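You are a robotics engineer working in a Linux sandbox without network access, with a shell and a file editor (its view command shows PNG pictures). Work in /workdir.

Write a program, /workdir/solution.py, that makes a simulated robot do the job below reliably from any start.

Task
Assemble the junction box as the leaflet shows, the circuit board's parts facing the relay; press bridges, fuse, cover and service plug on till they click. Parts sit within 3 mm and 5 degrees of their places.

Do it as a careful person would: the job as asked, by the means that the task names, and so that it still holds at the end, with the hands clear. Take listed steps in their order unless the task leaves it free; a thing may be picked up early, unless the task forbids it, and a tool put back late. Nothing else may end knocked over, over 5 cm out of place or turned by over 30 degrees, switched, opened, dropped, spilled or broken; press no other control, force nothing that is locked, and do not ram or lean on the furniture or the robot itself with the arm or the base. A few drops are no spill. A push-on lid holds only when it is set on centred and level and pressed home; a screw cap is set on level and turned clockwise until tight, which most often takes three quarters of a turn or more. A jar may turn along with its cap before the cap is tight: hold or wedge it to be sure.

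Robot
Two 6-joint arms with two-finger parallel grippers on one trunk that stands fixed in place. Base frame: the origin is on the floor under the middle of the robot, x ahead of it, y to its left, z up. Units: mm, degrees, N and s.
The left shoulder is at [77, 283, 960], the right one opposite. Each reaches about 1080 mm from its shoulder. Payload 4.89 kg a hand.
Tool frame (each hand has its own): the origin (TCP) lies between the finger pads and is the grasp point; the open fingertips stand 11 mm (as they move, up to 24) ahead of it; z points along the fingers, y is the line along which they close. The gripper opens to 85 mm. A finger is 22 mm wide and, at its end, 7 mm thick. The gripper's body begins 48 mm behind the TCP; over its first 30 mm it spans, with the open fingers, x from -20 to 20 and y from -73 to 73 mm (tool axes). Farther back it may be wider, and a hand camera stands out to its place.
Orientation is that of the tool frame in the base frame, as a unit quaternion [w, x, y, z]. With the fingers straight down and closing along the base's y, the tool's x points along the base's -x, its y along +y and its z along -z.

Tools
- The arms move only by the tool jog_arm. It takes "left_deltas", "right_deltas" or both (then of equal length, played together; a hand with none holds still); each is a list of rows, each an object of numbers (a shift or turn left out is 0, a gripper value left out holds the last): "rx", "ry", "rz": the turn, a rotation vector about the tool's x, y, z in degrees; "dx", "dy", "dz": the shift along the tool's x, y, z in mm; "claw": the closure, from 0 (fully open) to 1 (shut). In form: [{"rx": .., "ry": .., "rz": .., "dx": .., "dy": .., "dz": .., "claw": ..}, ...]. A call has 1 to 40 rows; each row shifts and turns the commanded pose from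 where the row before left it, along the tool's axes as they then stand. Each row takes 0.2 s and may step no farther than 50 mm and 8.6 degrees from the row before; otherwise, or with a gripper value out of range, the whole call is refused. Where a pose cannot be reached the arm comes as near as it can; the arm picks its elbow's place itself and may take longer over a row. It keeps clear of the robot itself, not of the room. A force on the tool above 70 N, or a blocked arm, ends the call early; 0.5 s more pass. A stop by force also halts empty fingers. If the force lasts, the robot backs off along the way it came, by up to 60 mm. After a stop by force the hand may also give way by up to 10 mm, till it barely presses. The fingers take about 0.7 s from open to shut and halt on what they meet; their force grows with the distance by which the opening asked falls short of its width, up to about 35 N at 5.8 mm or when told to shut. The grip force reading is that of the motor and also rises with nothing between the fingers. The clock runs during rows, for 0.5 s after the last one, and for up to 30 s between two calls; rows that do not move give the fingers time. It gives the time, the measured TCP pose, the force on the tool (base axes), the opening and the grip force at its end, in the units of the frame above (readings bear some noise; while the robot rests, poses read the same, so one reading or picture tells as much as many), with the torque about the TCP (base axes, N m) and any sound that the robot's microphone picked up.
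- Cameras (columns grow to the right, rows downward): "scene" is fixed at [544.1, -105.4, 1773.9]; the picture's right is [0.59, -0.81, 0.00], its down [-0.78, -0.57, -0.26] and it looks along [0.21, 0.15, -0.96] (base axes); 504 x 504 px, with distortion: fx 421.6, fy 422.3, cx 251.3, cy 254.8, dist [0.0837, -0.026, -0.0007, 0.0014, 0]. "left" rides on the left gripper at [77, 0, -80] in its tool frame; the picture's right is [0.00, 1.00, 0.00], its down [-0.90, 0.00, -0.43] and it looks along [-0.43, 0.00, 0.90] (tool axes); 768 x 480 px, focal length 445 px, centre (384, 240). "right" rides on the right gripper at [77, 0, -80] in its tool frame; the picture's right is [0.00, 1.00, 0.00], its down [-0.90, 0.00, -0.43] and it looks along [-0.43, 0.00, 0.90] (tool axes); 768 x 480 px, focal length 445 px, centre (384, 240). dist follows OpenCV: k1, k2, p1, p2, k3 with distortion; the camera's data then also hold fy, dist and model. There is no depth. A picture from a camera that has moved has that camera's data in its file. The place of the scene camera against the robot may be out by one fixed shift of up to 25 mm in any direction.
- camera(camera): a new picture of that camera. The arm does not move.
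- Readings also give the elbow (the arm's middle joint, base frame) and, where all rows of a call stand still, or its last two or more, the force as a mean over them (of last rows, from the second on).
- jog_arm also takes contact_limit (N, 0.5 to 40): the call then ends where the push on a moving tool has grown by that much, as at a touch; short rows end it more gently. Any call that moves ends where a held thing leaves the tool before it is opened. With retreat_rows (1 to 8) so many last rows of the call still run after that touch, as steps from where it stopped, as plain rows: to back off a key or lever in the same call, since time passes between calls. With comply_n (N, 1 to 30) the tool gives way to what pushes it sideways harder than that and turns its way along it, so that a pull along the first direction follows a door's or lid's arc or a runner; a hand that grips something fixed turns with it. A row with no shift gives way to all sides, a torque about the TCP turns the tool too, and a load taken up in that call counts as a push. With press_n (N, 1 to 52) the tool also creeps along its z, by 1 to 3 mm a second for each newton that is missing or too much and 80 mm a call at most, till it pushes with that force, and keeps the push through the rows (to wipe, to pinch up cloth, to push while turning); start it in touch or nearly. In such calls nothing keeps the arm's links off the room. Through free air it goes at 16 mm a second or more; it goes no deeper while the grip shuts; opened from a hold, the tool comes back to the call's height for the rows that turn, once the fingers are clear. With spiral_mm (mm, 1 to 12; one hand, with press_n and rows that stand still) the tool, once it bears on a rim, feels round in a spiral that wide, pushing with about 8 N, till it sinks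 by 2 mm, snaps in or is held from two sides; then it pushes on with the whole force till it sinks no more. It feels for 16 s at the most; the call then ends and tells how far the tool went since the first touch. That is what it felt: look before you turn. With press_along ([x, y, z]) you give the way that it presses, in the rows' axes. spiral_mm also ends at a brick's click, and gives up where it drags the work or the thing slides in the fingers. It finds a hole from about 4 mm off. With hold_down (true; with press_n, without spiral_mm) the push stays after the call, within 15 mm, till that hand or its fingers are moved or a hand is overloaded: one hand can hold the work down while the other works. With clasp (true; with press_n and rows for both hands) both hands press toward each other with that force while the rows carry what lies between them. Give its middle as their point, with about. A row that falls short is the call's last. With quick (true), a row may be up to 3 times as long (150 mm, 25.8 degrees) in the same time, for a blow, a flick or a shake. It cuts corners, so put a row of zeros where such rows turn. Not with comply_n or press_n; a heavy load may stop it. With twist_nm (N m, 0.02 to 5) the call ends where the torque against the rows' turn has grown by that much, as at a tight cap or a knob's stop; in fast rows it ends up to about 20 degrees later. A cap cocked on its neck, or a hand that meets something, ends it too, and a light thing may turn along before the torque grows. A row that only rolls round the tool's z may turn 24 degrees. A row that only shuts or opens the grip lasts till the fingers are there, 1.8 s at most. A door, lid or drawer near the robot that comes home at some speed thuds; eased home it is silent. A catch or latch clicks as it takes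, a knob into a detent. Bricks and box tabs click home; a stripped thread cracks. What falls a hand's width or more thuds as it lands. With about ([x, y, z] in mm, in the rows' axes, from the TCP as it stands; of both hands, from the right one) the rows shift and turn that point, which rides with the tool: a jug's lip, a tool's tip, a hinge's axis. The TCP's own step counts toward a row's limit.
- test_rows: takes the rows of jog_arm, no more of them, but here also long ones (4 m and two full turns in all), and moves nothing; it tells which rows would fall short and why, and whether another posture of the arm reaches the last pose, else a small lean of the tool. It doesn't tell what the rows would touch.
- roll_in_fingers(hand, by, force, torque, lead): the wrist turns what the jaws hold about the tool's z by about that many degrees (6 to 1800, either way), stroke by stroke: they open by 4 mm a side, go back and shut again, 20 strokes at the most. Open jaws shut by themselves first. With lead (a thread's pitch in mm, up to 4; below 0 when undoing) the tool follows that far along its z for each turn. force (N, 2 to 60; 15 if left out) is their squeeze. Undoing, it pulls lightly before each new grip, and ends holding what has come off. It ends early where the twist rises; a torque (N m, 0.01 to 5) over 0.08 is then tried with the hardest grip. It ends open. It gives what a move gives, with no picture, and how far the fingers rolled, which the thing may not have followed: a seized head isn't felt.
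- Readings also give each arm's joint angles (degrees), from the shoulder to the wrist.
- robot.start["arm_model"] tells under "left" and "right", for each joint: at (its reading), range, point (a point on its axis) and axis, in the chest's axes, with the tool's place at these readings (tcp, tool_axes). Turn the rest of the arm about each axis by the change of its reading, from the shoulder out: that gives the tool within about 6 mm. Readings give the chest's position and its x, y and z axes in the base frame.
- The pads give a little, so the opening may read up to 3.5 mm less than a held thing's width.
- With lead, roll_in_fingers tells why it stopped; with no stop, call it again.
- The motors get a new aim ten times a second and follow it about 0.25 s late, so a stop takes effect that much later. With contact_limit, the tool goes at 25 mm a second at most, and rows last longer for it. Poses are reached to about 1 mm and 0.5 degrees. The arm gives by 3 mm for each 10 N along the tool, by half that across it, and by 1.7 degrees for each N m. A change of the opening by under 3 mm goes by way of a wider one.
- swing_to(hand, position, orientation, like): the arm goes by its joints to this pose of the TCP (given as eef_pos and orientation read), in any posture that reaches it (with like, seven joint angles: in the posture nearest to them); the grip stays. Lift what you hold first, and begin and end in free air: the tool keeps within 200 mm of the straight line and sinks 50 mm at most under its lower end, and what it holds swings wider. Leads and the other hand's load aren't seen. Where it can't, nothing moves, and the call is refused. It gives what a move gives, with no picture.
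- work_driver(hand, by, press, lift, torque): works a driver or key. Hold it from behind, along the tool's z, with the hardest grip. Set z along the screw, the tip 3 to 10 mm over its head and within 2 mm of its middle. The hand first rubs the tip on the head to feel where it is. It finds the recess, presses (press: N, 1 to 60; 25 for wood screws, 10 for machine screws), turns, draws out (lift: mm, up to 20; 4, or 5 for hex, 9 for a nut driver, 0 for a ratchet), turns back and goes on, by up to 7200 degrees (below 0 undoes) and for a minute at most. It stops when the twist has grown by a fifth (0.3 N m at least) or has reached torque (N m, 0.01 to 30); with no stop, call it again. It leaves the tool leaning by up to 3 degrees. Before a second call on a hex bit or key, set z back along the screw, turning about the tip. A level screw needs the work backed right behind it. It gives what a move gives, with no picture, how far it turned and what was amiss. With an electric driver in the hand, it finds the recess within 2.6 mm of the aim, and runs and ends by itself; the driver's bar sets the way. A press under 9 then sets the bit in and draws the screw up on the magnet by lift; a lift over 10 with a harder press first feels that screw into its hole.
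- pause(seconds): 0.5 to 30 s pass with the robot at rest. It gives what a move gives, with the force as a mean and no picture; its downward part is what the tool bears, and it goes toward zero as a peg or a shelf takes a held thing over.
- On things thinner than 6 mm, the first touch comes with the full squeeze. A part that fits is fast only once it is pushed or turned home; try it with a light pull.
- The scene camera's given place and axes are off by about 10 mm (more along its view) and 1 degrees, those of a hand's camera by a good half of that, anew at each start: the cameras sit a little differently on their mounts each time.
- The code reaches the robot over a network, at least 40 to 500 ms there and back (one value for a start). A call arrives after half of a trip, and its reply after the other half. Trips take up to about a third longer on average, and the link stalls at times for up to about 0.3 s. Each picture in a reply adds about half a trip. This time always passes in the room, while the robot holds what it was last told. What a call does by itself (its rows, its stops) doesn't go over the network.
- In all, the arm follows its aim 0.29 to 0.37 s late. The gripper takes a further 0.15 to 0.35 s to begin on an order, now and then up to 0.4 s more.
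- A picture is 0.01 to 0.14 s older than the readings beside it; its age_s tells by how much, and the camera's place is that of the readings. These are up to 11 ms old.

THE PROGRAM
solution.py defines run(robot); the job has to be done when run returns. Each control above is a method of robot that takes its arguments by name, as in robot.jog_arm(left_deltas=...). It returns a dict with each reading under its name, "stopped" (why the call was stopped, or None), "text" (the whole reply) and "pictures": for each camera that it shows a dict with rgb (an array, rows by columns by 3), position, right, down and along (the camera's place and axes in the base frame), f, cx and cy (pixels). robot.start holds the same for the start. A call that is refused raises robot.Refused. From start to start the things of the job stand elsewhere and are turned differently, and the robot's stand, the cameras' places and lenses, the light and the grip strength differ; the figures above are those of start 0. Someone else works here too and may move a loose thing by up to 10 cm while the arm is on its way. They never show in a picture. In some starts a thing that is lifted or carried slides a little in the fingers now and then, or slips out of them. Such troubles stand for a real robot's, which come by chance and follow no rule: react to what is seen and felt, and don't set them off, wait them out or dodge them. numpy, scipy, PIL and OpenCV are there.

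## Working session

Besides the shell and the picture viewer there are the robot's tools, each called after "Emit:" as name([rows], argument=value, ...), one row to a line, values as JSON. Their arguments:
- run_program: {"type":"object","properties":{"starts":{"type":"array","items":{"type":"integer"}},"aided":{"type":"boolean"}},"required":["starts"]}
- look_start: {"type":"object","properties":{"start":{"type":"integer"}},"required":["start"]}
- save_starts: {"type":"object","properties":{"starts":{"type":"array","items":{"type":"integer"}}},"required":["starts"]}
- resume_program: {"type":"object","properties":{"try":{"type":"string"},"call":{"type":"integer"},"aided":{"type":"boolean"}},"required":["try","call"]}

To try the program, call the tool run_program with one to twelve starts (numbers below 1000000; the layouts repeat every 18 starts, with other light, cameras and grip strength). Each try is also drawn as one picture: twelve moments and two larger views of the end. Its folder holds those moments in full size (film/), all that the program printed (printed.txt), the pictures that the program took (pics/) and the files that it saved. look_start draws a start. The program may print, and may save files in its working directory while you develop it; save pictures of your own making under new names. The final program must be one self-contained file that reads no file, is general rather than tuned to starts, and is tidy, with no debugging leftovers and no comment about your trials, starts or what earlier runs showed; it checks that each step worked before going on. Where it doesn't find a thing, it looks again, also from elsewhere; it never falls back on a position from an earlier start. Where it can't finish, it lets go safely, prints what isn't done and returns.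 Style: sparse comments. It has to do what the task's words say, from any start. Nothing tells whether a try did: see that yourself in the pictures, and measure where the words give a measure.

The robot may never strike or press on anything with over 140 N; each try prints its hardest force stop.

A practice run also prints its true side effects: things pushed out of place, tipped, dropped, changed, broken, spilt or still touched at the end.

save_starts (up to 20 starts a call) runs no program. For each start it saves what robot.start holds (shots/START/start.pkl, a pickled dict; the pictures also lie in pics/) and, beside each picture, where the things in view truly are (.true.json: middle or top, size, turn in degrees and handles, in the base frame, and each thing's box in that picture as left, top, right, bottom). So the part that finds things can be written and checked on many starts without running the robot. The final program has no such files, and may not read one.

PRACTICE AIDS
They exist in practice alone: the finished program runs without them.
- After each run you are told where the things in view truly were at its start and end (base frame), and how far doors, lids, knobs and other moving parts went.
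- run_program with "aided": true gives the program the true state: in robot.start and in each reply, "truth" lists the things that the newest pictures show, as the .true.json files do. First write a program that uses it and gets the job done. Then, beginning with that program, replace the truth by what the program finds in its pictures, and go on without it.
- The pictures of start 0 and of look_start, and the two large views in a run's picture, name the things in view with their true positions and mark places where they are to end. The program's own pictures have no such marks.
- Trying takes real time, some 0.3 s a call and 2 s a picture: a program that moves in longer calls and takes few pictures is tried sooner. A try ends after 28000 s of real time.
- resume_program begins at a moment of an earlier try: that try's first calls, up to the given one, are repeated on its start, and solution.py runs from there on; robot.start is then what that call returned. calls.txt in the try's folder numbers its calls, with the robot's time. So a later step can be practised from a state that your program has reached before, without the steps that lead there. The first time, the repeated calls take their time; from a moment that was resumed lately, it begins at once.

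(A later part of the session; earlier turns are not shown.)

```bash
cd /workdir; cat src/2_vision.py
```

```text
# ---------------------------------------------------------------- pictures

class View:
    """A picture with its camera; mount corrects the camera's given pose."""

    def __init__(self, picture, mount=None):
        self.rgb = picture["rgb"].astype(np.float32)
        u, _, v = np.linalg.svd(np.stack([picture["right"], picture["down"], picture["along"]], 1))
        self.given = np.eye(4)
        self.given[:3, :3], self.given[:3, 3] = u @ v, picture["position"]
        self.T = self.given if mount is None else self.given @ mount
        self.focal = picture["f"]
        self.centre = np.array([picture["cx"], picture["cy"]], float) - 0.5
        self.size = np.array(self.rgb.shape[1::-1])
        self.blockers = []

    @property
    def eye(self):
        return self.T[:3, 3]

    def project(self, points, T=None):
        seen = apply(inv(self.T if T is None else T), points)
        depth = np.maximum(seen[..., 2], 1.0)
        return np.clip(seen[..., :2] / depth[..., None], -5, 5) * self.focal + self.centre, depth

    def sample(self, image, pixels):
        return cv2.remap(image, pixels.astype(np.float32), None, cv2.INTER_LINEAR, borderMode=cv2.BORDER_CONSTANT)

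    def drop(self, points, z):
        """Where points appear on the level z."""
        return self.eye[:2] + (points[..., :2] - self.eye[:2]) * ((self.eye[2] - z) / np.maximum(self.eye[2] - points[..., 2:], 5))

    def sees(self, points, border=4, others=()):
        pixels, _ = self.project(points)
        seen = ((pixels > border) & (pixels < self.size - 1 - border)).all(1)
        for boxes, T in [*self.blockers, *others]:
            back = inv(T)
            seen &= ~crossed(boxes, apply(back, points), apply(back, self.eye)).any(1)
        return seen

    @cached_property
    def open(self):
        mask = np.ones(self.rgb.shape[:2], np.uint8)
        for boxes, T in self.blockers:
            for pixels in self.project(apply(T, corners(boxes)))[0]:
                cv2.fillConvexPoly(mask, cv2.convexHull(np.round(pixels).astype(np.int32)), 0)
        return mask.astype(np.float32)

    @cached_property
    def tones(self):
        """Redness, blueness and lightness, against those of the bench."""
        logs = np.log(cv2.GaussianBlur(self.rgb, (0, 0), 0.7) + 4)
        tones = np.dstack([logs[..., 0] - logs[..., 1], logs[..., 2] - logs[..., 1], logs.mean(2)])
        small = cv2.resize(tones, None, fx=0.25, fy=0.25, interpolation=cv2.INTER_AREA)
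        cool = small[..., 1] - small[..., 0]
        lit = (self.open[2::4, 2::4] > 0) & (small[..., 2] > 3.9)
        levels = np.arange(-0.2, 0.7, 0.01)
        shares = np.array([np.mean(np.exp(-0.5 * ((cool[lit] - level) / 0.025) ** 2)) for level in levels])
        peaks = [k for k in range(1, len(levels) - 1) if shares[k - 1] <= shares[k] > max(shares[k + 1], 0.06)]
        bench = lit & (abs(cool - levels[peaks[-1] if peaks else shares.argmax()]) < 0.07)
        usual = np.median(small[bench], 0)
        weight = (bench & (abs(small[..., 2] - usual[2]) < 0.4)).astype(np.float32)[..., None]
        local = (cv2.GaussianBlur(small * weight, (0, 0), 14) + 0.02 * usual) / (cv2.GaussianBlur(weight, (0, 0), 14)[..., None] + 0.02)
        return tones - cv2.resize(local, tuple(self.size))

    def mask(self, colour):
        red, blue, light = np.moveaxis(self.tones, 2, 0)
        cool = blue - red
        plain = (cool < -0.09) & (cool > -0.5)
        return {"bench": lambda: (abs(cool) < 0.09) & (abs(light) < 0.45),
                "grey": lambda: (plain & (light < -0.05)) | (light < -0.7) | (red > 0.4),
                "black": lambda: plain | ((light < -0.8) & (abs(cool + 0.1) < 0.3)),
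                "white": lambda: (cool < -0.14) & (cool > -0.5) & (light > -0.35),
                "orange": lambda: (red > 0.42 - 0.25 * np.clip(light * 3, 0, 1)) & (blue < -0.3) & (red > -0.42 * blue),
                "gold": lambda: (red > 0.1) & (red < 0.5) & (blue < -0.45) & (red < -0.6 * blue),
                "yellow": lambda: (red > 0.05) & (red < 0.36) & (blue < -0.4) & (light > -0.3),
                "blue": lambda: (cool > 0.08) & (blue > 0.085),
                "green": lambda: (red < -0.15) & (blue < -0.08),
                "navy": lambda: ((cool > 0.12) & (blue > 0.085)) | ((red < -0.15) & (blue < -0.08)) | (light < -0.9),
                }[colour]().astype(np.float32)

    def covered(self, thing):
        """The pixels that a thing covers."""
        mask = np.zeros(self.open.shape, np.uint8)
        for pixels in self.project(apply(thing.T, corners(thing.kind.boxes[:thing.kind.outline])))[0]:
            cv2.fillConvexPoly(mask, cv2.convexHull(np.round(pixels).astype(np.int32)), 1)
        return (mask > 0) & (self.open > 0)


class Chart:
    """A view laid out on a level, with rows along y and columns along x."""

    def __init__(self, view, z, low, high, cell):
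        self.view, self.z, self.low, self.cell = view, z, np.array(low, float), cell
        x, y = np.meshgrid(np.arange(low[0], high[0], cell), np.arange(low[1], high[1], cell))
        self.pixels = view.project(np.dstack([x, y, np.full_like(x, z)]))[0]
        self.open = view.sample(view.open, self.pixels)

    def lay(self, image):
        return self.view.sample(image, self.pixels)

    def paint(self, canvas, hulls, value, origin=None, grow=0.0):
        for hull in hulls:
            cells = (self.view.drop(hull, self.z) - (self.low if origin is None else origin)) / self.cell
            polygon = cv2.convexHull(np.round(np.clip(cells, -3000, 3000) * 16).astype(np.int32))
            cv2.fillConvexPoly(canvas, polygon, value, shift=4)
            if grow:
                cv2.polylines(canvas, [polygon], True, value, max(1, int(2 * grow / self.cell)), shift=4)
        return canvas

    def match(self, mask, hulls_at, at, yaws, reach, rim):
        """The best (score, xy, yaw) of a silhouette near a place: filled inside, empty around."""
        best = (-1.0, at, 0.0)
        span = max(norm(self.view.drop(np.vstack(hulls_at(at, yaw)), self.z) - at, axis=1).max() for yaw in yaws[::3])
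        half, slack = int((min(span, 700) + rim) / self.cell) + 2, int(reach / self.cell) + 1
        col, row = np.round((at - self.low) / self.cell).astype(int)
        at = self.low + self.cell * np.array([col, row])
        side = (2 * (half + slack) + 1,) * 2
        move = np.float32([[1, 0, half + slack - col], [0, 1, half + slack - row]])
        inside, known = (cv2.warpAffine(a, move, side, flags=cv2.INTER_NEAREST) for a in (mask * self.open, self.open))
        inside += 0.4 * (1 - known)
        disc = cv2.getStructuringElement(cv2.MORPH_ELLIPSE, (2 * max(1, round(rim / self.cell)) + 1,) * 2)
        for yaw in yaws:
            shape = self.paint(np.zeros((2 * half + 1,) * 2, np.float32), hulls_at(at, yaw), 1.0, at - half * self.cell)
            ring = cv2.dilate(shape, disc) - shape
            scores = cv2.matchTemplate(inside, shape / shape.sum() - ring / max(ring.sum(), 1), cv2.TM_CCORR)
            _, score, _, cell = cv2.minMaxLoc(scores)
            if score > best[0]:
                best = (score, at + (np.array(cell) - slack) * self.cell, yaw)
        return best

    def blobs(self, mask, least, most):
        count, _, stats, middles = cv2.connectedComponentsWithStats((mask * self.open > 0.5).astype(np.uint8))
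        areas = stats[:, cv2.CC_STAT_AREA] * self.cell ** 2
        return [(self.low + middles[k] * self.cell, stats[k, 2:4].max() * self.cell)
                for k in range(1, count) if least < areas[k] < most]


def spot(view, kind, floor, low, high, hidden=(), rest=np.eye(4)):
    """Things of a kind that stand on the level floor between two corners, best first."""
    shape = apply(rest, corners(kind.boxes[:kind.outline]))
    extent = np.ptp(shape.reshape(-1, 3), axis=0)
    middle = (shape.min((0, 1)) + shape.max((0, 1))) / 2
    large = extent.max() > 150
    cell = 3.0 if large else float(np.clip((view.eye[2] - floor) / view.focal * 1.2, 0.8, 1.6))
    chart = Chart(view, floor + (15 if large else middle[2]), low, high, cell)
    mask = chart.lay(view.mask(kind.colour))
    chart.paint(mask, hidden, 0.0, grow=4)

    def placed(xy, yaw):
        return pose(*xy, floor, yaw) @ pose(-middle[0], -middle[1]) @ rest

    def hulls_at(xy, yaw):
        return apply(pose(*xy, floor, yaw), shape - [middle[0], middle[1], 0])

    area = extent[0] * max(extent[1], 6)
    whole = rest[2, 2] < 0.9
    found = []
    opened = cv2.morphologyEx(mask, cv2.MORPH_OPEN, np.ones((5, 5) if large else (2, 2), np.uint8))
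    for at, span in chart.blobs(opened, 0.25 * area, 9 * area + 4000):
        rim = 12 if large else 5
        reach = max(12.0, (span - extent[:2].min()) / 2)
        for _ in range(1 if large or span < extent.max() * 1.7 else 2):
            _, xy, yaw = chart.match(mask, hulls_at, at, np.arange(0, 360 if whole else 180, 10), reach, rim)
            score, xy, yaw = chart.match(mask, hulls_at, xy, yaw + np.arange(-8, 9, 2), 3 * cell, rim)
            if score > 0.3:
                found.append(Thing(kind, placed(xy, yaw), score))
                chart.paint(mask, hulls_at(xy, yaw), 0.0)
    return sorted(found, key=lambda thing: -thing.score)


def spot_leaflet(view, floor, low, high):
    """The white sheet that leans back from the bench, with bench along its foot and lower sides."""
    chart = Chart(view, floor, low - 300, high + 300, 4.0)
    white, bench = (chart.lay(cv2.GaussianBlur(view.mask(colour), (0, 0), 1.5)) for colour in ("white", "bench"))
    foot, side, slope = np.linspace(-195, 195, 12), np.linspace(15, 130, 5), np.array([0, 0.45, 0.89])
    sheet = np.array([[x, 0, 0] + up * slope for x in foot for up in (8, 60)] + [[s * 202, 0, 0] + up * slope for s in SIDES for up in side])
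    around = np.array([[x, -12, 0] for x in foot] + [[s * 226, 0, 0] + up * slope for s in SIDES for up in side])
    best = (0.0, None)
    for step, yaws in ((12, np.arange(-130, -49, 4)), (3, np.arange(-4, 5))):
        if best[1] is not None:
            low, high, yaws = best[1][:2, 3] - 15, best[1][:2, 3] + 15, yaws + yaw_of(best[1])
        x, y = (a.ravel() for a in np.meshgrid(np.arange(low[0], high[0], step), np.arange(low[1], high[1], step)))
        for yaw in yaws:
            def seen(image, points):
                points = np.c_[x, y, 0 * x][:, None] + apply(pose(z=floor, yaw=yaw), points)
                return view.sample(image, (view.drop(points, floor) - chart.low) / chart.cell).mean(1)
            scores = seen(white, sheet) * (seen(bench, around) + 1 - seen(white, around)) / 2
            if scores.max() > best[0]:
                best = (scores.max(), pose(x[scores.argmax()], y[scores.argmax()], floor, yaw))
    return [Thing(LEAFLET, best[1], best[0], 8.0)] if best[0] > 0.5 else []


def spot_cover(view, floor, low, high, hidden=()):
    """A yellow label with the cover's dark rim round it."""
    chart = Chart(view, floor + 69, low, high, 1.5)
    mask = chart.paint(chart.lay(view.mask("yellow")), hidden, 0.0)
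    grey = chart.lay(view.rgb.mean(2))
    dark = np.clip(cv2.morphologyEx(grey, cv2.MORPH_BLACKHAT, np.ones((7, 7), np.uint8)) / (grey + 20) * 4, 0, 1)
    dark = cv2.GaussianBlur(cv2.dilate(np.where(chart.open > 0.9, dark, np.float32(0.3)), np.ones((3, 3), np.uint8)), (0, 0), 1)
    rim = np.array([[x, 76 * s] for x in np.linspace(-115, 115, 24) for s in SIDES]
                   + [[121 * s, y] for y in np.linspace(-70, 70, 15) for s in SIDES]) - [82, -12]
    label = np.array(list(product((-23, -12, 0, 12, 23), (-13, 13))))
    found = []
    for at, span in chart.blobs(cv2.morphologyEx(mask, cv2.MORPH_CLOSE, np.ones((7, 7), np.uint8)), 500, 2400):
        starts = at + np.array(list(product(np.arange(-9, 10, 1.5), repeat=2)))
        best = (0.0, None)
        for yaw, scale in product(np.arange(0, 360, 1.5), (0.97, 1.0, 1.03)):
            turn = pose(yaw=yaw)[:2, :2].T * scale
            dim, lit = (view.sample(image, (starts[:, None] + points @ turn - chart.low) / chart.cell).mean(1)
                        for image, points in ((dark, rim), (mask, label)))
            scores = dim * (0.4 + 0.6 * lit)
            if scores.max() > best[0]:
                best = (scores.max(), pose(*starts[scores.argmax()], floor, yaw) @ pose(-82, 12))
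        if best[0] > 0.33:
            found.append(Thing(COVER, best[1], best[0]))
    return sorted(found, key=lambda thing: -thing.score)[:1]


def spot_base(view, floor, low, high, hidden=()):
    """The grey plate, turned so that the tower and the copper lie where they belong."""
    tower = [[x, y, 50] for x in (-20, -15, 15, 20) for y in (28, 42)]
    copper = [[0, 35, 65], [-100, -44, 35], [-40, -44, 35]]
    warm = cv2.dilate((view.tones[..., 0] > 0.35).astype(np.float32), np.ones((21, 21), np.uint8))

    def likeness(T):
        return sum(view.sample(image, view.project(apply(T, points))[0][None]).mean()
                   for image, points in ((-view.tones[..., 2], tower), (2 * warm, copper)))

    return [Thing(BASE, max((base.T, base.T @ pose(yaw=180)), key=likeness), base.score)
            for base in spot(view, BASE, floor, low, high, hidden)[:1] if base.score > 0.5]


def spot_parts(view, kinds, floor, low, high, hidden=(), others=()):
    """Small things on the bench; where two kinds claim a place, the likelier one has it."""
    found = []
    for kind in kinds:
        for thing in spot(view, kind, floor, low, high, hidden):
            if view.sees(apply(thing.T, kind.points)).mean() > 0.85 and on_bench(view, thing):
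                thing.T, share = fit([view], kind, thing.T, thing.T, [3, 3, 0, 0, 0, 4], others)
                thing.score = (thing.score + share) / 2
                if thing.score > 0.45 and shaded_like(view, thing):
                    found.append(thing)
    kept, taken = [], np.zeros(view.open.shape, bool)
    for thing in sorted(found, key=lambda thing: -thing.score):
        covered = view.covered(thing)
        if taken[covered].mean() < 0.25:
            kept.append(thing)
            taken |= covered
    return kept


def shaded_like(view, thing):
    """Tells apart the kinds that share a hue."""
    red, blue, light = view.tones[view.covered(thing)].T
    if thing.kind is CONTACTOR:
        return np.mean(light < -0.6) > 0.12
    if thing.kind is FUSE:
        return np.mean(light < -0.6) < 0.08 and np.mean(light > 0.1) > 0.25
    green = np.mean((red < -0.15) & (blue < -0.08))
    if thing.kind is RELAY:
        return green < 0.03 and np.mean(light > -0.55) > 0.25
    return thing.kind is not HOLDER or green > 0.02


def hulls(thing, grow=0.0):
    boxes = thing.kind.boxes + np.r_[-grow, -grow, 0, grow, grow, grow, np.zeros(4)]
    return list(apply(thing.T, corners(boxes)))


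def on_bench(view, thing):
    """Whether bench shows round a thing."""
    angles = np.linspace(0, 2 * np.pi, 24, endpoint=False)
    ring = np.vstack([thing.middle + (thing.kind.radius + out) * np.c_[np.cos(angles), np.sin(angles), 0 * angles] for out in (8, 25)])
    ring = ring[view.sees(ring)]
    return len(ring) > 8 and view.sample(view.mask("bench"), view.project(ring)[0][None]).mean() > 0.25


# ---------------------------------------------------------------- fitting outlines to edges

def outline_points(view, boxes, T, others):
    """Points on the visible outlines of a shape's boxes, with their outward normals in the picture."""
    found = []
    for k, b in enumerate(boxes):
        if np.isnan(b[7]):
            continue
        core = b[:3] + b[6] + CORNERS * (b[3:6] - b[:3] - 2 * b[6])
        pixels, _ = view.project(apply(T, core))
        hull = cv2.convexHull(pixels.astype(np.float32), returnPoints=False)[:, 0]
        for i, j in zip(hull, np.roll(hull, -1)):
            along = pixels[j] - pixels[i]
            length = norm(along)
            count = min(int((length - 4) / 4), 45)
            if count > 0:
                normal = np.array([along[1], -along[0]]) / length
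                normal *= np.sign(normal @ (pixels[i] - pixels.mean(0)))
                share = (2 + (np.arange(count)[:, None] + 0.5) * (length - 4) / count) / length
                found.append(np.c_[core[i] + share * (core[j] - core[i]), np.tile([*normal, k], (count, 1))])
    found = np.vstack(found + [np.zeros((0, 6))])
    points, normals, owner = found[:, :3], found[:, 3:5], found[:, 5].astype(int)
    eye = apply(inv(T), view.eye)
    hit = crossed(boxes, points, eye, 0.3 + 2 * boxes[owner, 6:7])
    hit[np.arange(len(owner)), owner] = False
    seen = ~hit.any(1) & view.sees(apply(T, points), 6, others)

    # An outline against another box of the same tint does not show.
    pixels, depth = view.project(apply(T, points))
    beside = pixels + normals * (2 + boxes[owner, 6] * view.focal / depth)[:, None]
    rays = apply(inv(T) @ view.T, np.c_[(beside - view.centre) / view.focal, np.ones(len(owner))] * 2000)
    same = (boxes[owner, None, 7:] == boxes[None, :, 7:]).all(2)
    seen &= ~(crossed(boxes, rays, eye) & same).any(1)
    return points[seen], normals[seen], boxes[owner[seen]]


def edge_strengths(view, pixels, normals, tints, reach):
    """Steps along each normal, and how strongly the colour changes there as the box's tint asks."""
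    steps = np.arange(-reach - 3, reach + 3.01, 0.5)
    lines = pixels[:, None] + steps[:, None] * normals[:, None]
    side = normals[:, None, ::-1] * [-1.5, 1.5]
    profile = sum(view.sample(view.rgb, lines + k * side) for k in (-1, 0, 1)) / 3
    change = profile[:, 4:-6] - profile[:, 6:-4]
    strength = np.where(tints.any(1)[:, None], (change * tints[:, None]).sum(2), norm(change, axis=2))

    # At the edge of a coloured box the hue changes too, which it does not between its faces.
    hues = tints - tints.mean(1, keepdims=True)
    hue = (np.log(profile + 6) * hues[:, None]).sum(2)
    turn = np.clip((hue[:, :-10] - hue[:, 10:]) / 0.2, 0.15, 1)
    return steps[5:-5], np.maximum(strength, 0) * np.where(norm(hues, axis=1, keepdims=True) > 0.1, turn, 1)


def nearest_edges(steps, strength):
    before, here, after = strength[:, :-2], strength[:, 1:-1], strength[:, 2:]
    merit = here * ((here >= before) & (here > after)) * np.exp(-0.5 * (steps[1:-1] / steps[-2]) ** 2)
    best = np.arange(len(strength)), merit.argmax(1)
    bend = np.minimum(before[best] - 2 * here[best] + after[best], -1e-6)
    return steps[1:-1][best[1]] + np.clip(0.25 * (before[best] - after[best]) / bend, -0.3, 0.3), merit[best]


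def fit(views, kind, T, frame, freedom, others=(), search=2.0):
    """Moves a pose about frame's axes (freedom: likely shifts and turns) till its outlines lie on edges.

    It first searches that many times as far as is likely. Gives the pose and the share of the outline found."""
    freedom = np.array(freedom, float)
    basis = np.eye(6)[freedom > 0] * freedom[freedom > 0, None]
    inner = inv(frame) @ T
    x = np.zeros(len(basis))

    def placed(x):
        return frame @ screw(x @ basis) @ inner

    def across(view, points, normals, owners, T):
        pixels, depth = view.project(apply(T, points))
        return pixels + normals * (owners[:, 6] * view.focal / depth)[:, None]

    def edges(span, reach):
        T, nudged = placed(x), [placed(x + 0.01 * step) for step in np.eye(len(x))]
        found = []
        for view in views:
            outline = outline_points(view, kind.boxes, T, others)
            if len(outline[1]):
                pixels = across(view, *outline, T)
                slopes = np.stack([((across(view, *outline, N) - pixels) * outline[1]).sum(1) / 0.01 for N in nudged], 1)
                found.append((view, pixels, outline[1], outline[2][:, 7:], slopes))
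        if sum(len(sight[1]) for sight in found) < 12:
            return None
        slopes = np.vstack([sight[4] for sight in found])
        reach = min(reach + int(span * abs(slopes).sum(1).max()), 60)
        profiles = [edge_strengths(*sight[:4], reach) for sight in found]
        return slopes, profiles[0][0], np.vstack([profile[1] for profile in profiles])

    for span in (search, search / 4) if search else ():
        if not (seen := edges(span, 2)):
            return T, 0.0
        slopes, steps, strength = seen
        tries = np.array(list(product(np.linspace(-span, span, int(6000 ** (1 / len(x))) // 2 * 2 + 1), repeat=len(x))))
        coarse = np.median(abs(slopes).sum(1)) * (tries[1, -1] - tries[0, -1])
        evidence = cv2.dilate(np.clip((strength - 2) / 8, 0, 1).astype(np.float32), np.ones((1, 2 * int(coarse / 2 + 1) + 1), np.uint8))
        evidence = cv2.GaussianBlur(evidence, (9, 1), 1.5)
        columns = np.clip(np.round(2 * (tries @ slopes.T - steps[0])).astype(int), 0, len(steps) - 1)
        scores = evidence[np.arange(len(slopes)), columns].mean(1) - 0.004 * ((x + tries) ** 2).sum(1)
        x = x + tries[scores.argmax()]

    share = 0.0
    for reach in (3, 2, 2):
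        if not (seen := edges(0, reach)):
            return T, 0.0
        slopes, (offsets, merit) = seen[0], nearest_edges(*seen[1:])
        sharp = np.clip((merit - 2) / 8, 0, 1)
        step = np.zeros(len(x))
        for scale in (reach, reach / 2, reach / 3, reach / 4, reach / 4):
            weights = sharp / (1 + ((offsets - slopes @ step) / scale) ** 2)
            step = np.linalg.solve((slopes.T * weights) @ slopes + 2 * np.eye(len(x)), (slopes.T * weights) @ offsets - 2 * x)
        x = x + step
        share = float(np.mean((abs(offsets - slopes @ step) < 1.1) & (sharp > 0.3)))
    return placed(x), share


def read_letters(view, T, others=(), slack=5.0):
    """The pixel middles of the base's lettering near where the pose T puts it, and how many should show."""
    found, due = {}, 0
    grey = view.rgb.mean(2)
    x, y = np.meshgrid(np.arange(-7 - slack, 7 + slack, 0.25), np.arange(-5 - slack, 5 + slack, 0.25))
    for k, middle in enumerate(LETTERS):
        frame = middle + [[a, b, 0.3] for a in (-7.5, 0, 7.5) for b in (-5, 5)]
        if not view.sees(apply(T, frame), 3, [(BASE.boxes[2:], T), *others]).all():
            continue
        due += 1
        pixels, _ = view.project(apply(T, middle + np.dstack([x, y, 0 * x])))
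        patch = view.sample(grey, pixels)
        lift = cv2.morphologyEx(patch, cv2.MORPH_TOPHAT, np.ones((17, 17), np.uint8))
        lift[view.sample(view.tones[..., 0], pixels) > 0.4] = 0
        ground = np.median(patch)
        if lift.max() < max(25, 0.25 * ground):
            continue
        ink = ((lift > 0.5 * lift.max()) & (patch > ground + 0.35 * lift.max())).astype(np.uint8)
        count, labels, stats, _ = cv2.connectedComponentsWithStats(cv2.dilate(ink, np.ones((5, 11), np.uint8)))
        for label in range(1, count):
            width, height = (stats[label, 2] - 10) / 4, (stats[label, 3] - 4) / 4
            if 8.5 < width < 13.5 and 5 < height < 8.8:
                weight = np.maximum(patch - np.median(patch[(labels == label) & (ink == 0)]) - 0.25 * lift.max(), 0) * (labels == label)
                spot = middle + [(weight * x).sum() / weight.sum(), (weight * y).sum() / weight.sum(), 0]
                found[k] = view.project(apply(T, spot))[0]
    return found, due
```

```bash
cd /workdir; cat src/3_arm.py; cat dev/devlib.py; cat dev/build.py
```

```text
# ---------------------------------------------------------------- the arms

CAMERA = np.array([[0, -0.903, -0.43, 77], [1, 0, 0, 0], [0, -0.43, 0.903, -80], [0, 0, 0, 1]], float)
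WIDEST = 85.0


def fingertip(gap):
    """How far the fingertips stand ahead of the TCP."""
    return 24.1 - 55 * (1 - np.sqrt(1 - ((gap / 2 - 5) / 58) ** 2))


def finger_boxes(gap):
    tip = fingertip(gap)
    return np.array([box(0, s * (gap / 2 + out), length, width, tip - back, tip - front) for s in SIDES
                     for out, length, width, back, front in ((3.5, 23.5, 9, 39, -1), (10.5, 16, 8, 40, 5), (16, 33, 36, 70, 37))])


def hand_balls(gap):
    """Balls (x, y, z, radius) that cover the fingers, the gripper, its camera and the wrist."""
    finger = ([[x, 3.6, -back, 3.7] for x in (-7.5, 0, 7.5) for back in (3.6, 11, 19, 27)]
              + [[x, 10, -back, 3.7] for x in (-3.5, 3.5) for back in (9.5, 17, 25)]
              + [[-6, 9, -42, 10], [6, 9, -42, 10], [0, 26, -53, 10]])
    return np.array([[x, s * (gap / 2 + y), fingertip(gap) + z, radius] for s in SIDES for x, y, z, radius in finger]
                    + [[0, y, -67, 21] for y in (-53, -26, 0, 26, 53)]
                    + [[82, 0, -98, 30], [55, 0, -115, 16], [-42, 0, -103, 27],
                       [0, 0, -125, 40], [0, 0, -165, 42], [0, 0, -205, 46], [0, 0, -255, 62]])


def downward(yaw, tilt=0.0):
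    """The tool pointing down, leaning by tilt away from its camera."""
    return pose(yaw=yaw, pitch=180 - tilt)


def aimed(target, yaw, tilt, reach):
    """The tool's pose at which its camera looks at a point from that far."""
    camera = downward(yaw, tilt) @ CAMERA
    return shifted(downward(yaw, tilt), *(target - camera[:3, 2] * reach - camera[:3, 3]))


def lean_and_yaw(T):
    axis = np.cross([0, 0, -1], T[:3, 2])
    lean = axis / max(norm(axis), 1e-9) * np.degrees(np.arctan2(norm(axis), -T[2, 2]))
    return lean, yaw_of(screw([0, 0, 0, *-lean]) @ T @ downward(0))


class Arm:
    def __init__(self, robot, side, readings):
        self.robot, self.side, self.readings = robot, side, readings
        model = robot.start["arm_model"][side]
        points, axes = np.array(model["point"]), np.array(model["axis"])
        self.shoulder = points[0] + robot.start["chest position"]
        self.upper = norm(np.cross(points[3] - points[1], axes[1]))
        self.fore = norm(np.cross(points[4] - points[3], axes[1]))
        self.offset = (points[6] - points[0]) @ axes[1]
        self.wrist = abs((points[6] - points[5]) @ axes[5])
        self.length = (np.array(model["tcp"]) - points[5]) @ -np.array([0, 0, 1.0])
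        self.outward = np.sign(self.shoulder[1])
        self.rest = pose(420, 480 * self.outward, 1080) @ downward(0)
        self.mount = np.eye(4)
        self.aim = self.T       # the commanded pose
        self.held = None        # a Thing in the tool's frame

    @property
    def T(self):
        w, x, y, z = self.readings[self.side + "_orientation"]
        return shifted(screw([0, 0, 0, *Rotation.from_quat([x, y, z, w]).as_rotvec(degrees=True)]), *self.readings[self.side + "_eef_pos"])

    @property
    def gap(self):
        return float(np.clip(self.readings[self.side + "_finger_gap"], 0, WIDEST))

    @property
    def force(self):
        return np.array(self.readings[self.side + "_ft_force"])

    def posture(self, T):
        """The distance from shoulder to wrist, the last joint's angle and the arm's heading."""
        centre = T[:3, 3] - self.length * T[:3, 2] - self.shoulder
        heading = np.arctan2(centre[1], centre[0]) - np.arcsin(np.clip(self.offset / np.hypot(*centre[:2]), -1, 1))
        ahead = np.array([np.cos(heading), np.sin(heading), 0])
        link = T[2, 2] * ahead - [0, 0, T[:3, 2] @ ahead]
        link /= -norm(link)
        wrist = centre - self.wrist * link
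        return np.hypot(wrist @ ahead, wrist[2]), np.degrees(np.arctan2(-link @ T[:3, 1], -link @ T[:3, 0])), np.degrees(heading)

    def reaches(self, T, spare=0.0):
        stretch, roll, _ = self.posture(T)
        return 230 < stretch < self.upper + self.fore - 6 - spare and abs(roll) < 172 - spare / 2

    def line(self, A, B, shares):
        """Poses between two, turning the way round that the last joint allows."""
        (lean_a, yaw_a), (lean_b, yaw_b) = lean_and_yaw(A), lean_and_yaw(B)
        swing = sum(self.posture(B)[1:]) - sum(self.posture(A)[1:])
        turn = swing + wrap(yaw_b - yaw_a - swing)
        return [screw([*(A[:3, 3] + s * (B[:3, 3] - A[:3, 3])), *(lean_a + s * (lean_b - lean_a))]) @ downward(yaw_a + s * turn)
                for s in shares]

    def steps(self, A, B, shift, turn):
        """How many steps of this size the line takes."""
        poses = self.line(A, B, np.linspace(0, 1, 5))
        return max(apart(A, B)[0] / shift, sum(apart(*pair)[1] for pair in zip(poses, poses[1:])) / turn)

    def call(self, rows, **options):
        reply = self.robot.jog_arm(**{self.side + "_deltas": rows}, **options)
        self.readings.update(reply)
        return reply

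    def follow(self, poses, **options):
        """Runs through the poses; gives the reply of the last call."""
        while True:
            rows = []
            for T in poses[:40]:
                step, self.aim = inv(self.aim) @ T, T
                rows.append(dict(zip(("dx", "dy", "dz", "rx", "ry", "rz"), map(float, [*step[:3, 3], *turn_of(step)]))))
            reply, poses = self.call(rows, **options), poses[40:]
            if reply["stopped"] or apart(self.aim, self.T)[0] > 15:
                self.aim = self.T
                return reply
            if not poses:
                return reply

    def travel(self, waypoints, speed=40.0):
        poses, start = [], self.aim
        for goal in waypoints:
            count = int(self.steps(start, goal, speed, 7.5) + 3)
            pace = np.minimum(np.minimum(np.arange(count) + 1, (count - np.arange(count)) * 0.9), 3)
            poses += self.line(start, goal, np.cumsum(pace) / pace.sum())
            start = goal
        reply = self.follow(poses + poses[-1:])
        if reply["stopped"] or apart(start, self.T)[0] > 15:
            raise Trouble(f"the {self.side} arm was stopped: {reply['stopped']}")

    def settle(self, goal):
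        """A short move in free air that ends free of the drift that relative rows gather."""
        if apart(self.aim, goal)[0] > 12:
            self.travel([goal], 20)
        x, y, z, w = Rotation.from_matrix(goal[:3, :3]).as_quat().tolist()
        try:
            reply = self.robot.swing_to(hand=self.side, position=goal[:3, 3].tolist(), orientation=[w, x, y, z],
                                        like=self.readings[self.side + "_joint angles"])
            self.readings.update(reply)
            self.aim = self.T if reply["stopped"] else goal
        except self.robot.Refused as refusal:
            log("swing refused", refusal)  #D
            self.aim = self.T
            reply = self.creep(goal, 3)
        if reply["stopped"]:
            raise Trouble(f"the {self.side} arm was stopped: {reply['stopped']}")

    def creep(self, goal, step, limit=None):
        """A slow straight move; with limit it ends at a touch of that force."""
        start, count = self.aim, int(self.steps(self.aim, goal, step, 2.0)) + 1
        reply = self.follow(self.line(start, goal, np.arange(1, count + 1) / count), **({"contact_limit": limit} if limit else {}))
        if "on the row's line" in (reply["stopped"] or ""):
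            way = goal[:3, 3] - start[:3, 3]
            self.aim, = self.line(start, goal, [(self.T[:3, 3] - start[:3, 3]) @ way / max(way @ way, 1e-6)])
        return reply

    def open_to(self, gap):
        return self.call([{"claw": float(np.clip(1 - gap / WIDEST, 0, 1))}])

    def look(self):
        reply = self.robot.camera(camera=self.side)
        _STATE["truth"] = reply.get("truth") or []  #D
        view = View(reply["pictures"][self.side], self.mount)
        view.tool = self.T
        view.blockers = [(finger_boxes(self.gap), view.tool)]
        keep(self, view)  #D
        return view


import pickle as _pk, time as _time
_STATE = {"n": 0, "meta": [], "robot": None, "truth": {}}
np.set_printoptions(suppress=True, linewidth=200, precision=2)


def log(*a):
    print(*[round(float(x), 2) if isinstance(x, (float, np.floating)) else x for x in a], flush=True, file=_STATE.setdefault("log", None) or _STATE.update(log=open("log.txt", "w")) or _STATE["log"])


def brief(T):
    return np.r_[T[:3, 3], Rotation.from_matrix(T[:3, :3]).as_euler("ZYX", degrees=True)].round(1)


def log_things(bench):
    for t in bench.things:
        log("   thing", t.kind.name, brief(t.T), t.score)


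def keep(arm, view):
    job = _STATE.get("job")
    _STATE["meta"].append(dict(side=arm.side, given=view.given, mount=arm.mount, tool=view.tool, gap=arm.gap, focal=view.focal,
                               held=arm.held and (arm.held.kind.name, arm.held.T), clock=arm.readings["clock"],
                               floor=job and job.bench.floor,
                               truth=_STATE["truth"], things=job and [(t.kind.name, t.T, t.score) for t in job.bench.things]))
    log(f"      [look {len(_STATE['meta']) - 1} at {arm.readings['clock']}]")
    _pk.dump(_STATE["meta"], open("meta.pkl", "wb"))


def truth_held(arm):
    tr = _STATE["truth"]
    tr = tr["things"] if isinstance(tr, dict) else tr
    c = [t for t in tr if arm.held.kind.name in t["name"] and "holder" not in t["name"]]
    if not c:
        return ""
    T = arm.T @ arm.held.T
    m = apply(T, arm.held.kind.middle)
    t = min(c, key=lambda t: norm(m - t["centre"]))
    return f"TRUE {(arm.T[:3, :3].T @ (t['centre'] - m)).round(1)} tilt {t['tilt']} yaw {wrap(2 * (t['yaw'] - yaw_of(T))) / 2:.0f}"
import sys,glob,re
final='final' in sys.argv
extra=[a for a in sys.argv[1:] if a.endswith('.py')]
s=''.join(open(f).read() for f in sorted(glob.glob('/workdir/src/*.py')))
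if final:
    s=''.join(l for l in s.splitlines(True) if not l.rstrip().endswith('#D')).replace(' as refusal:',':')
else:
    s+=open('/workdir/dev/devlib.py').read()
s+=''.join('\n\n'+open(f).read() for f in extra)
compile(s,'solution.py','exec')
open('/workdir/solution.py' if 'lib' not in sys.argv else '/workdir/dev/lib.py','w').write(s); print(len(s.splitlines()),'lines')
```

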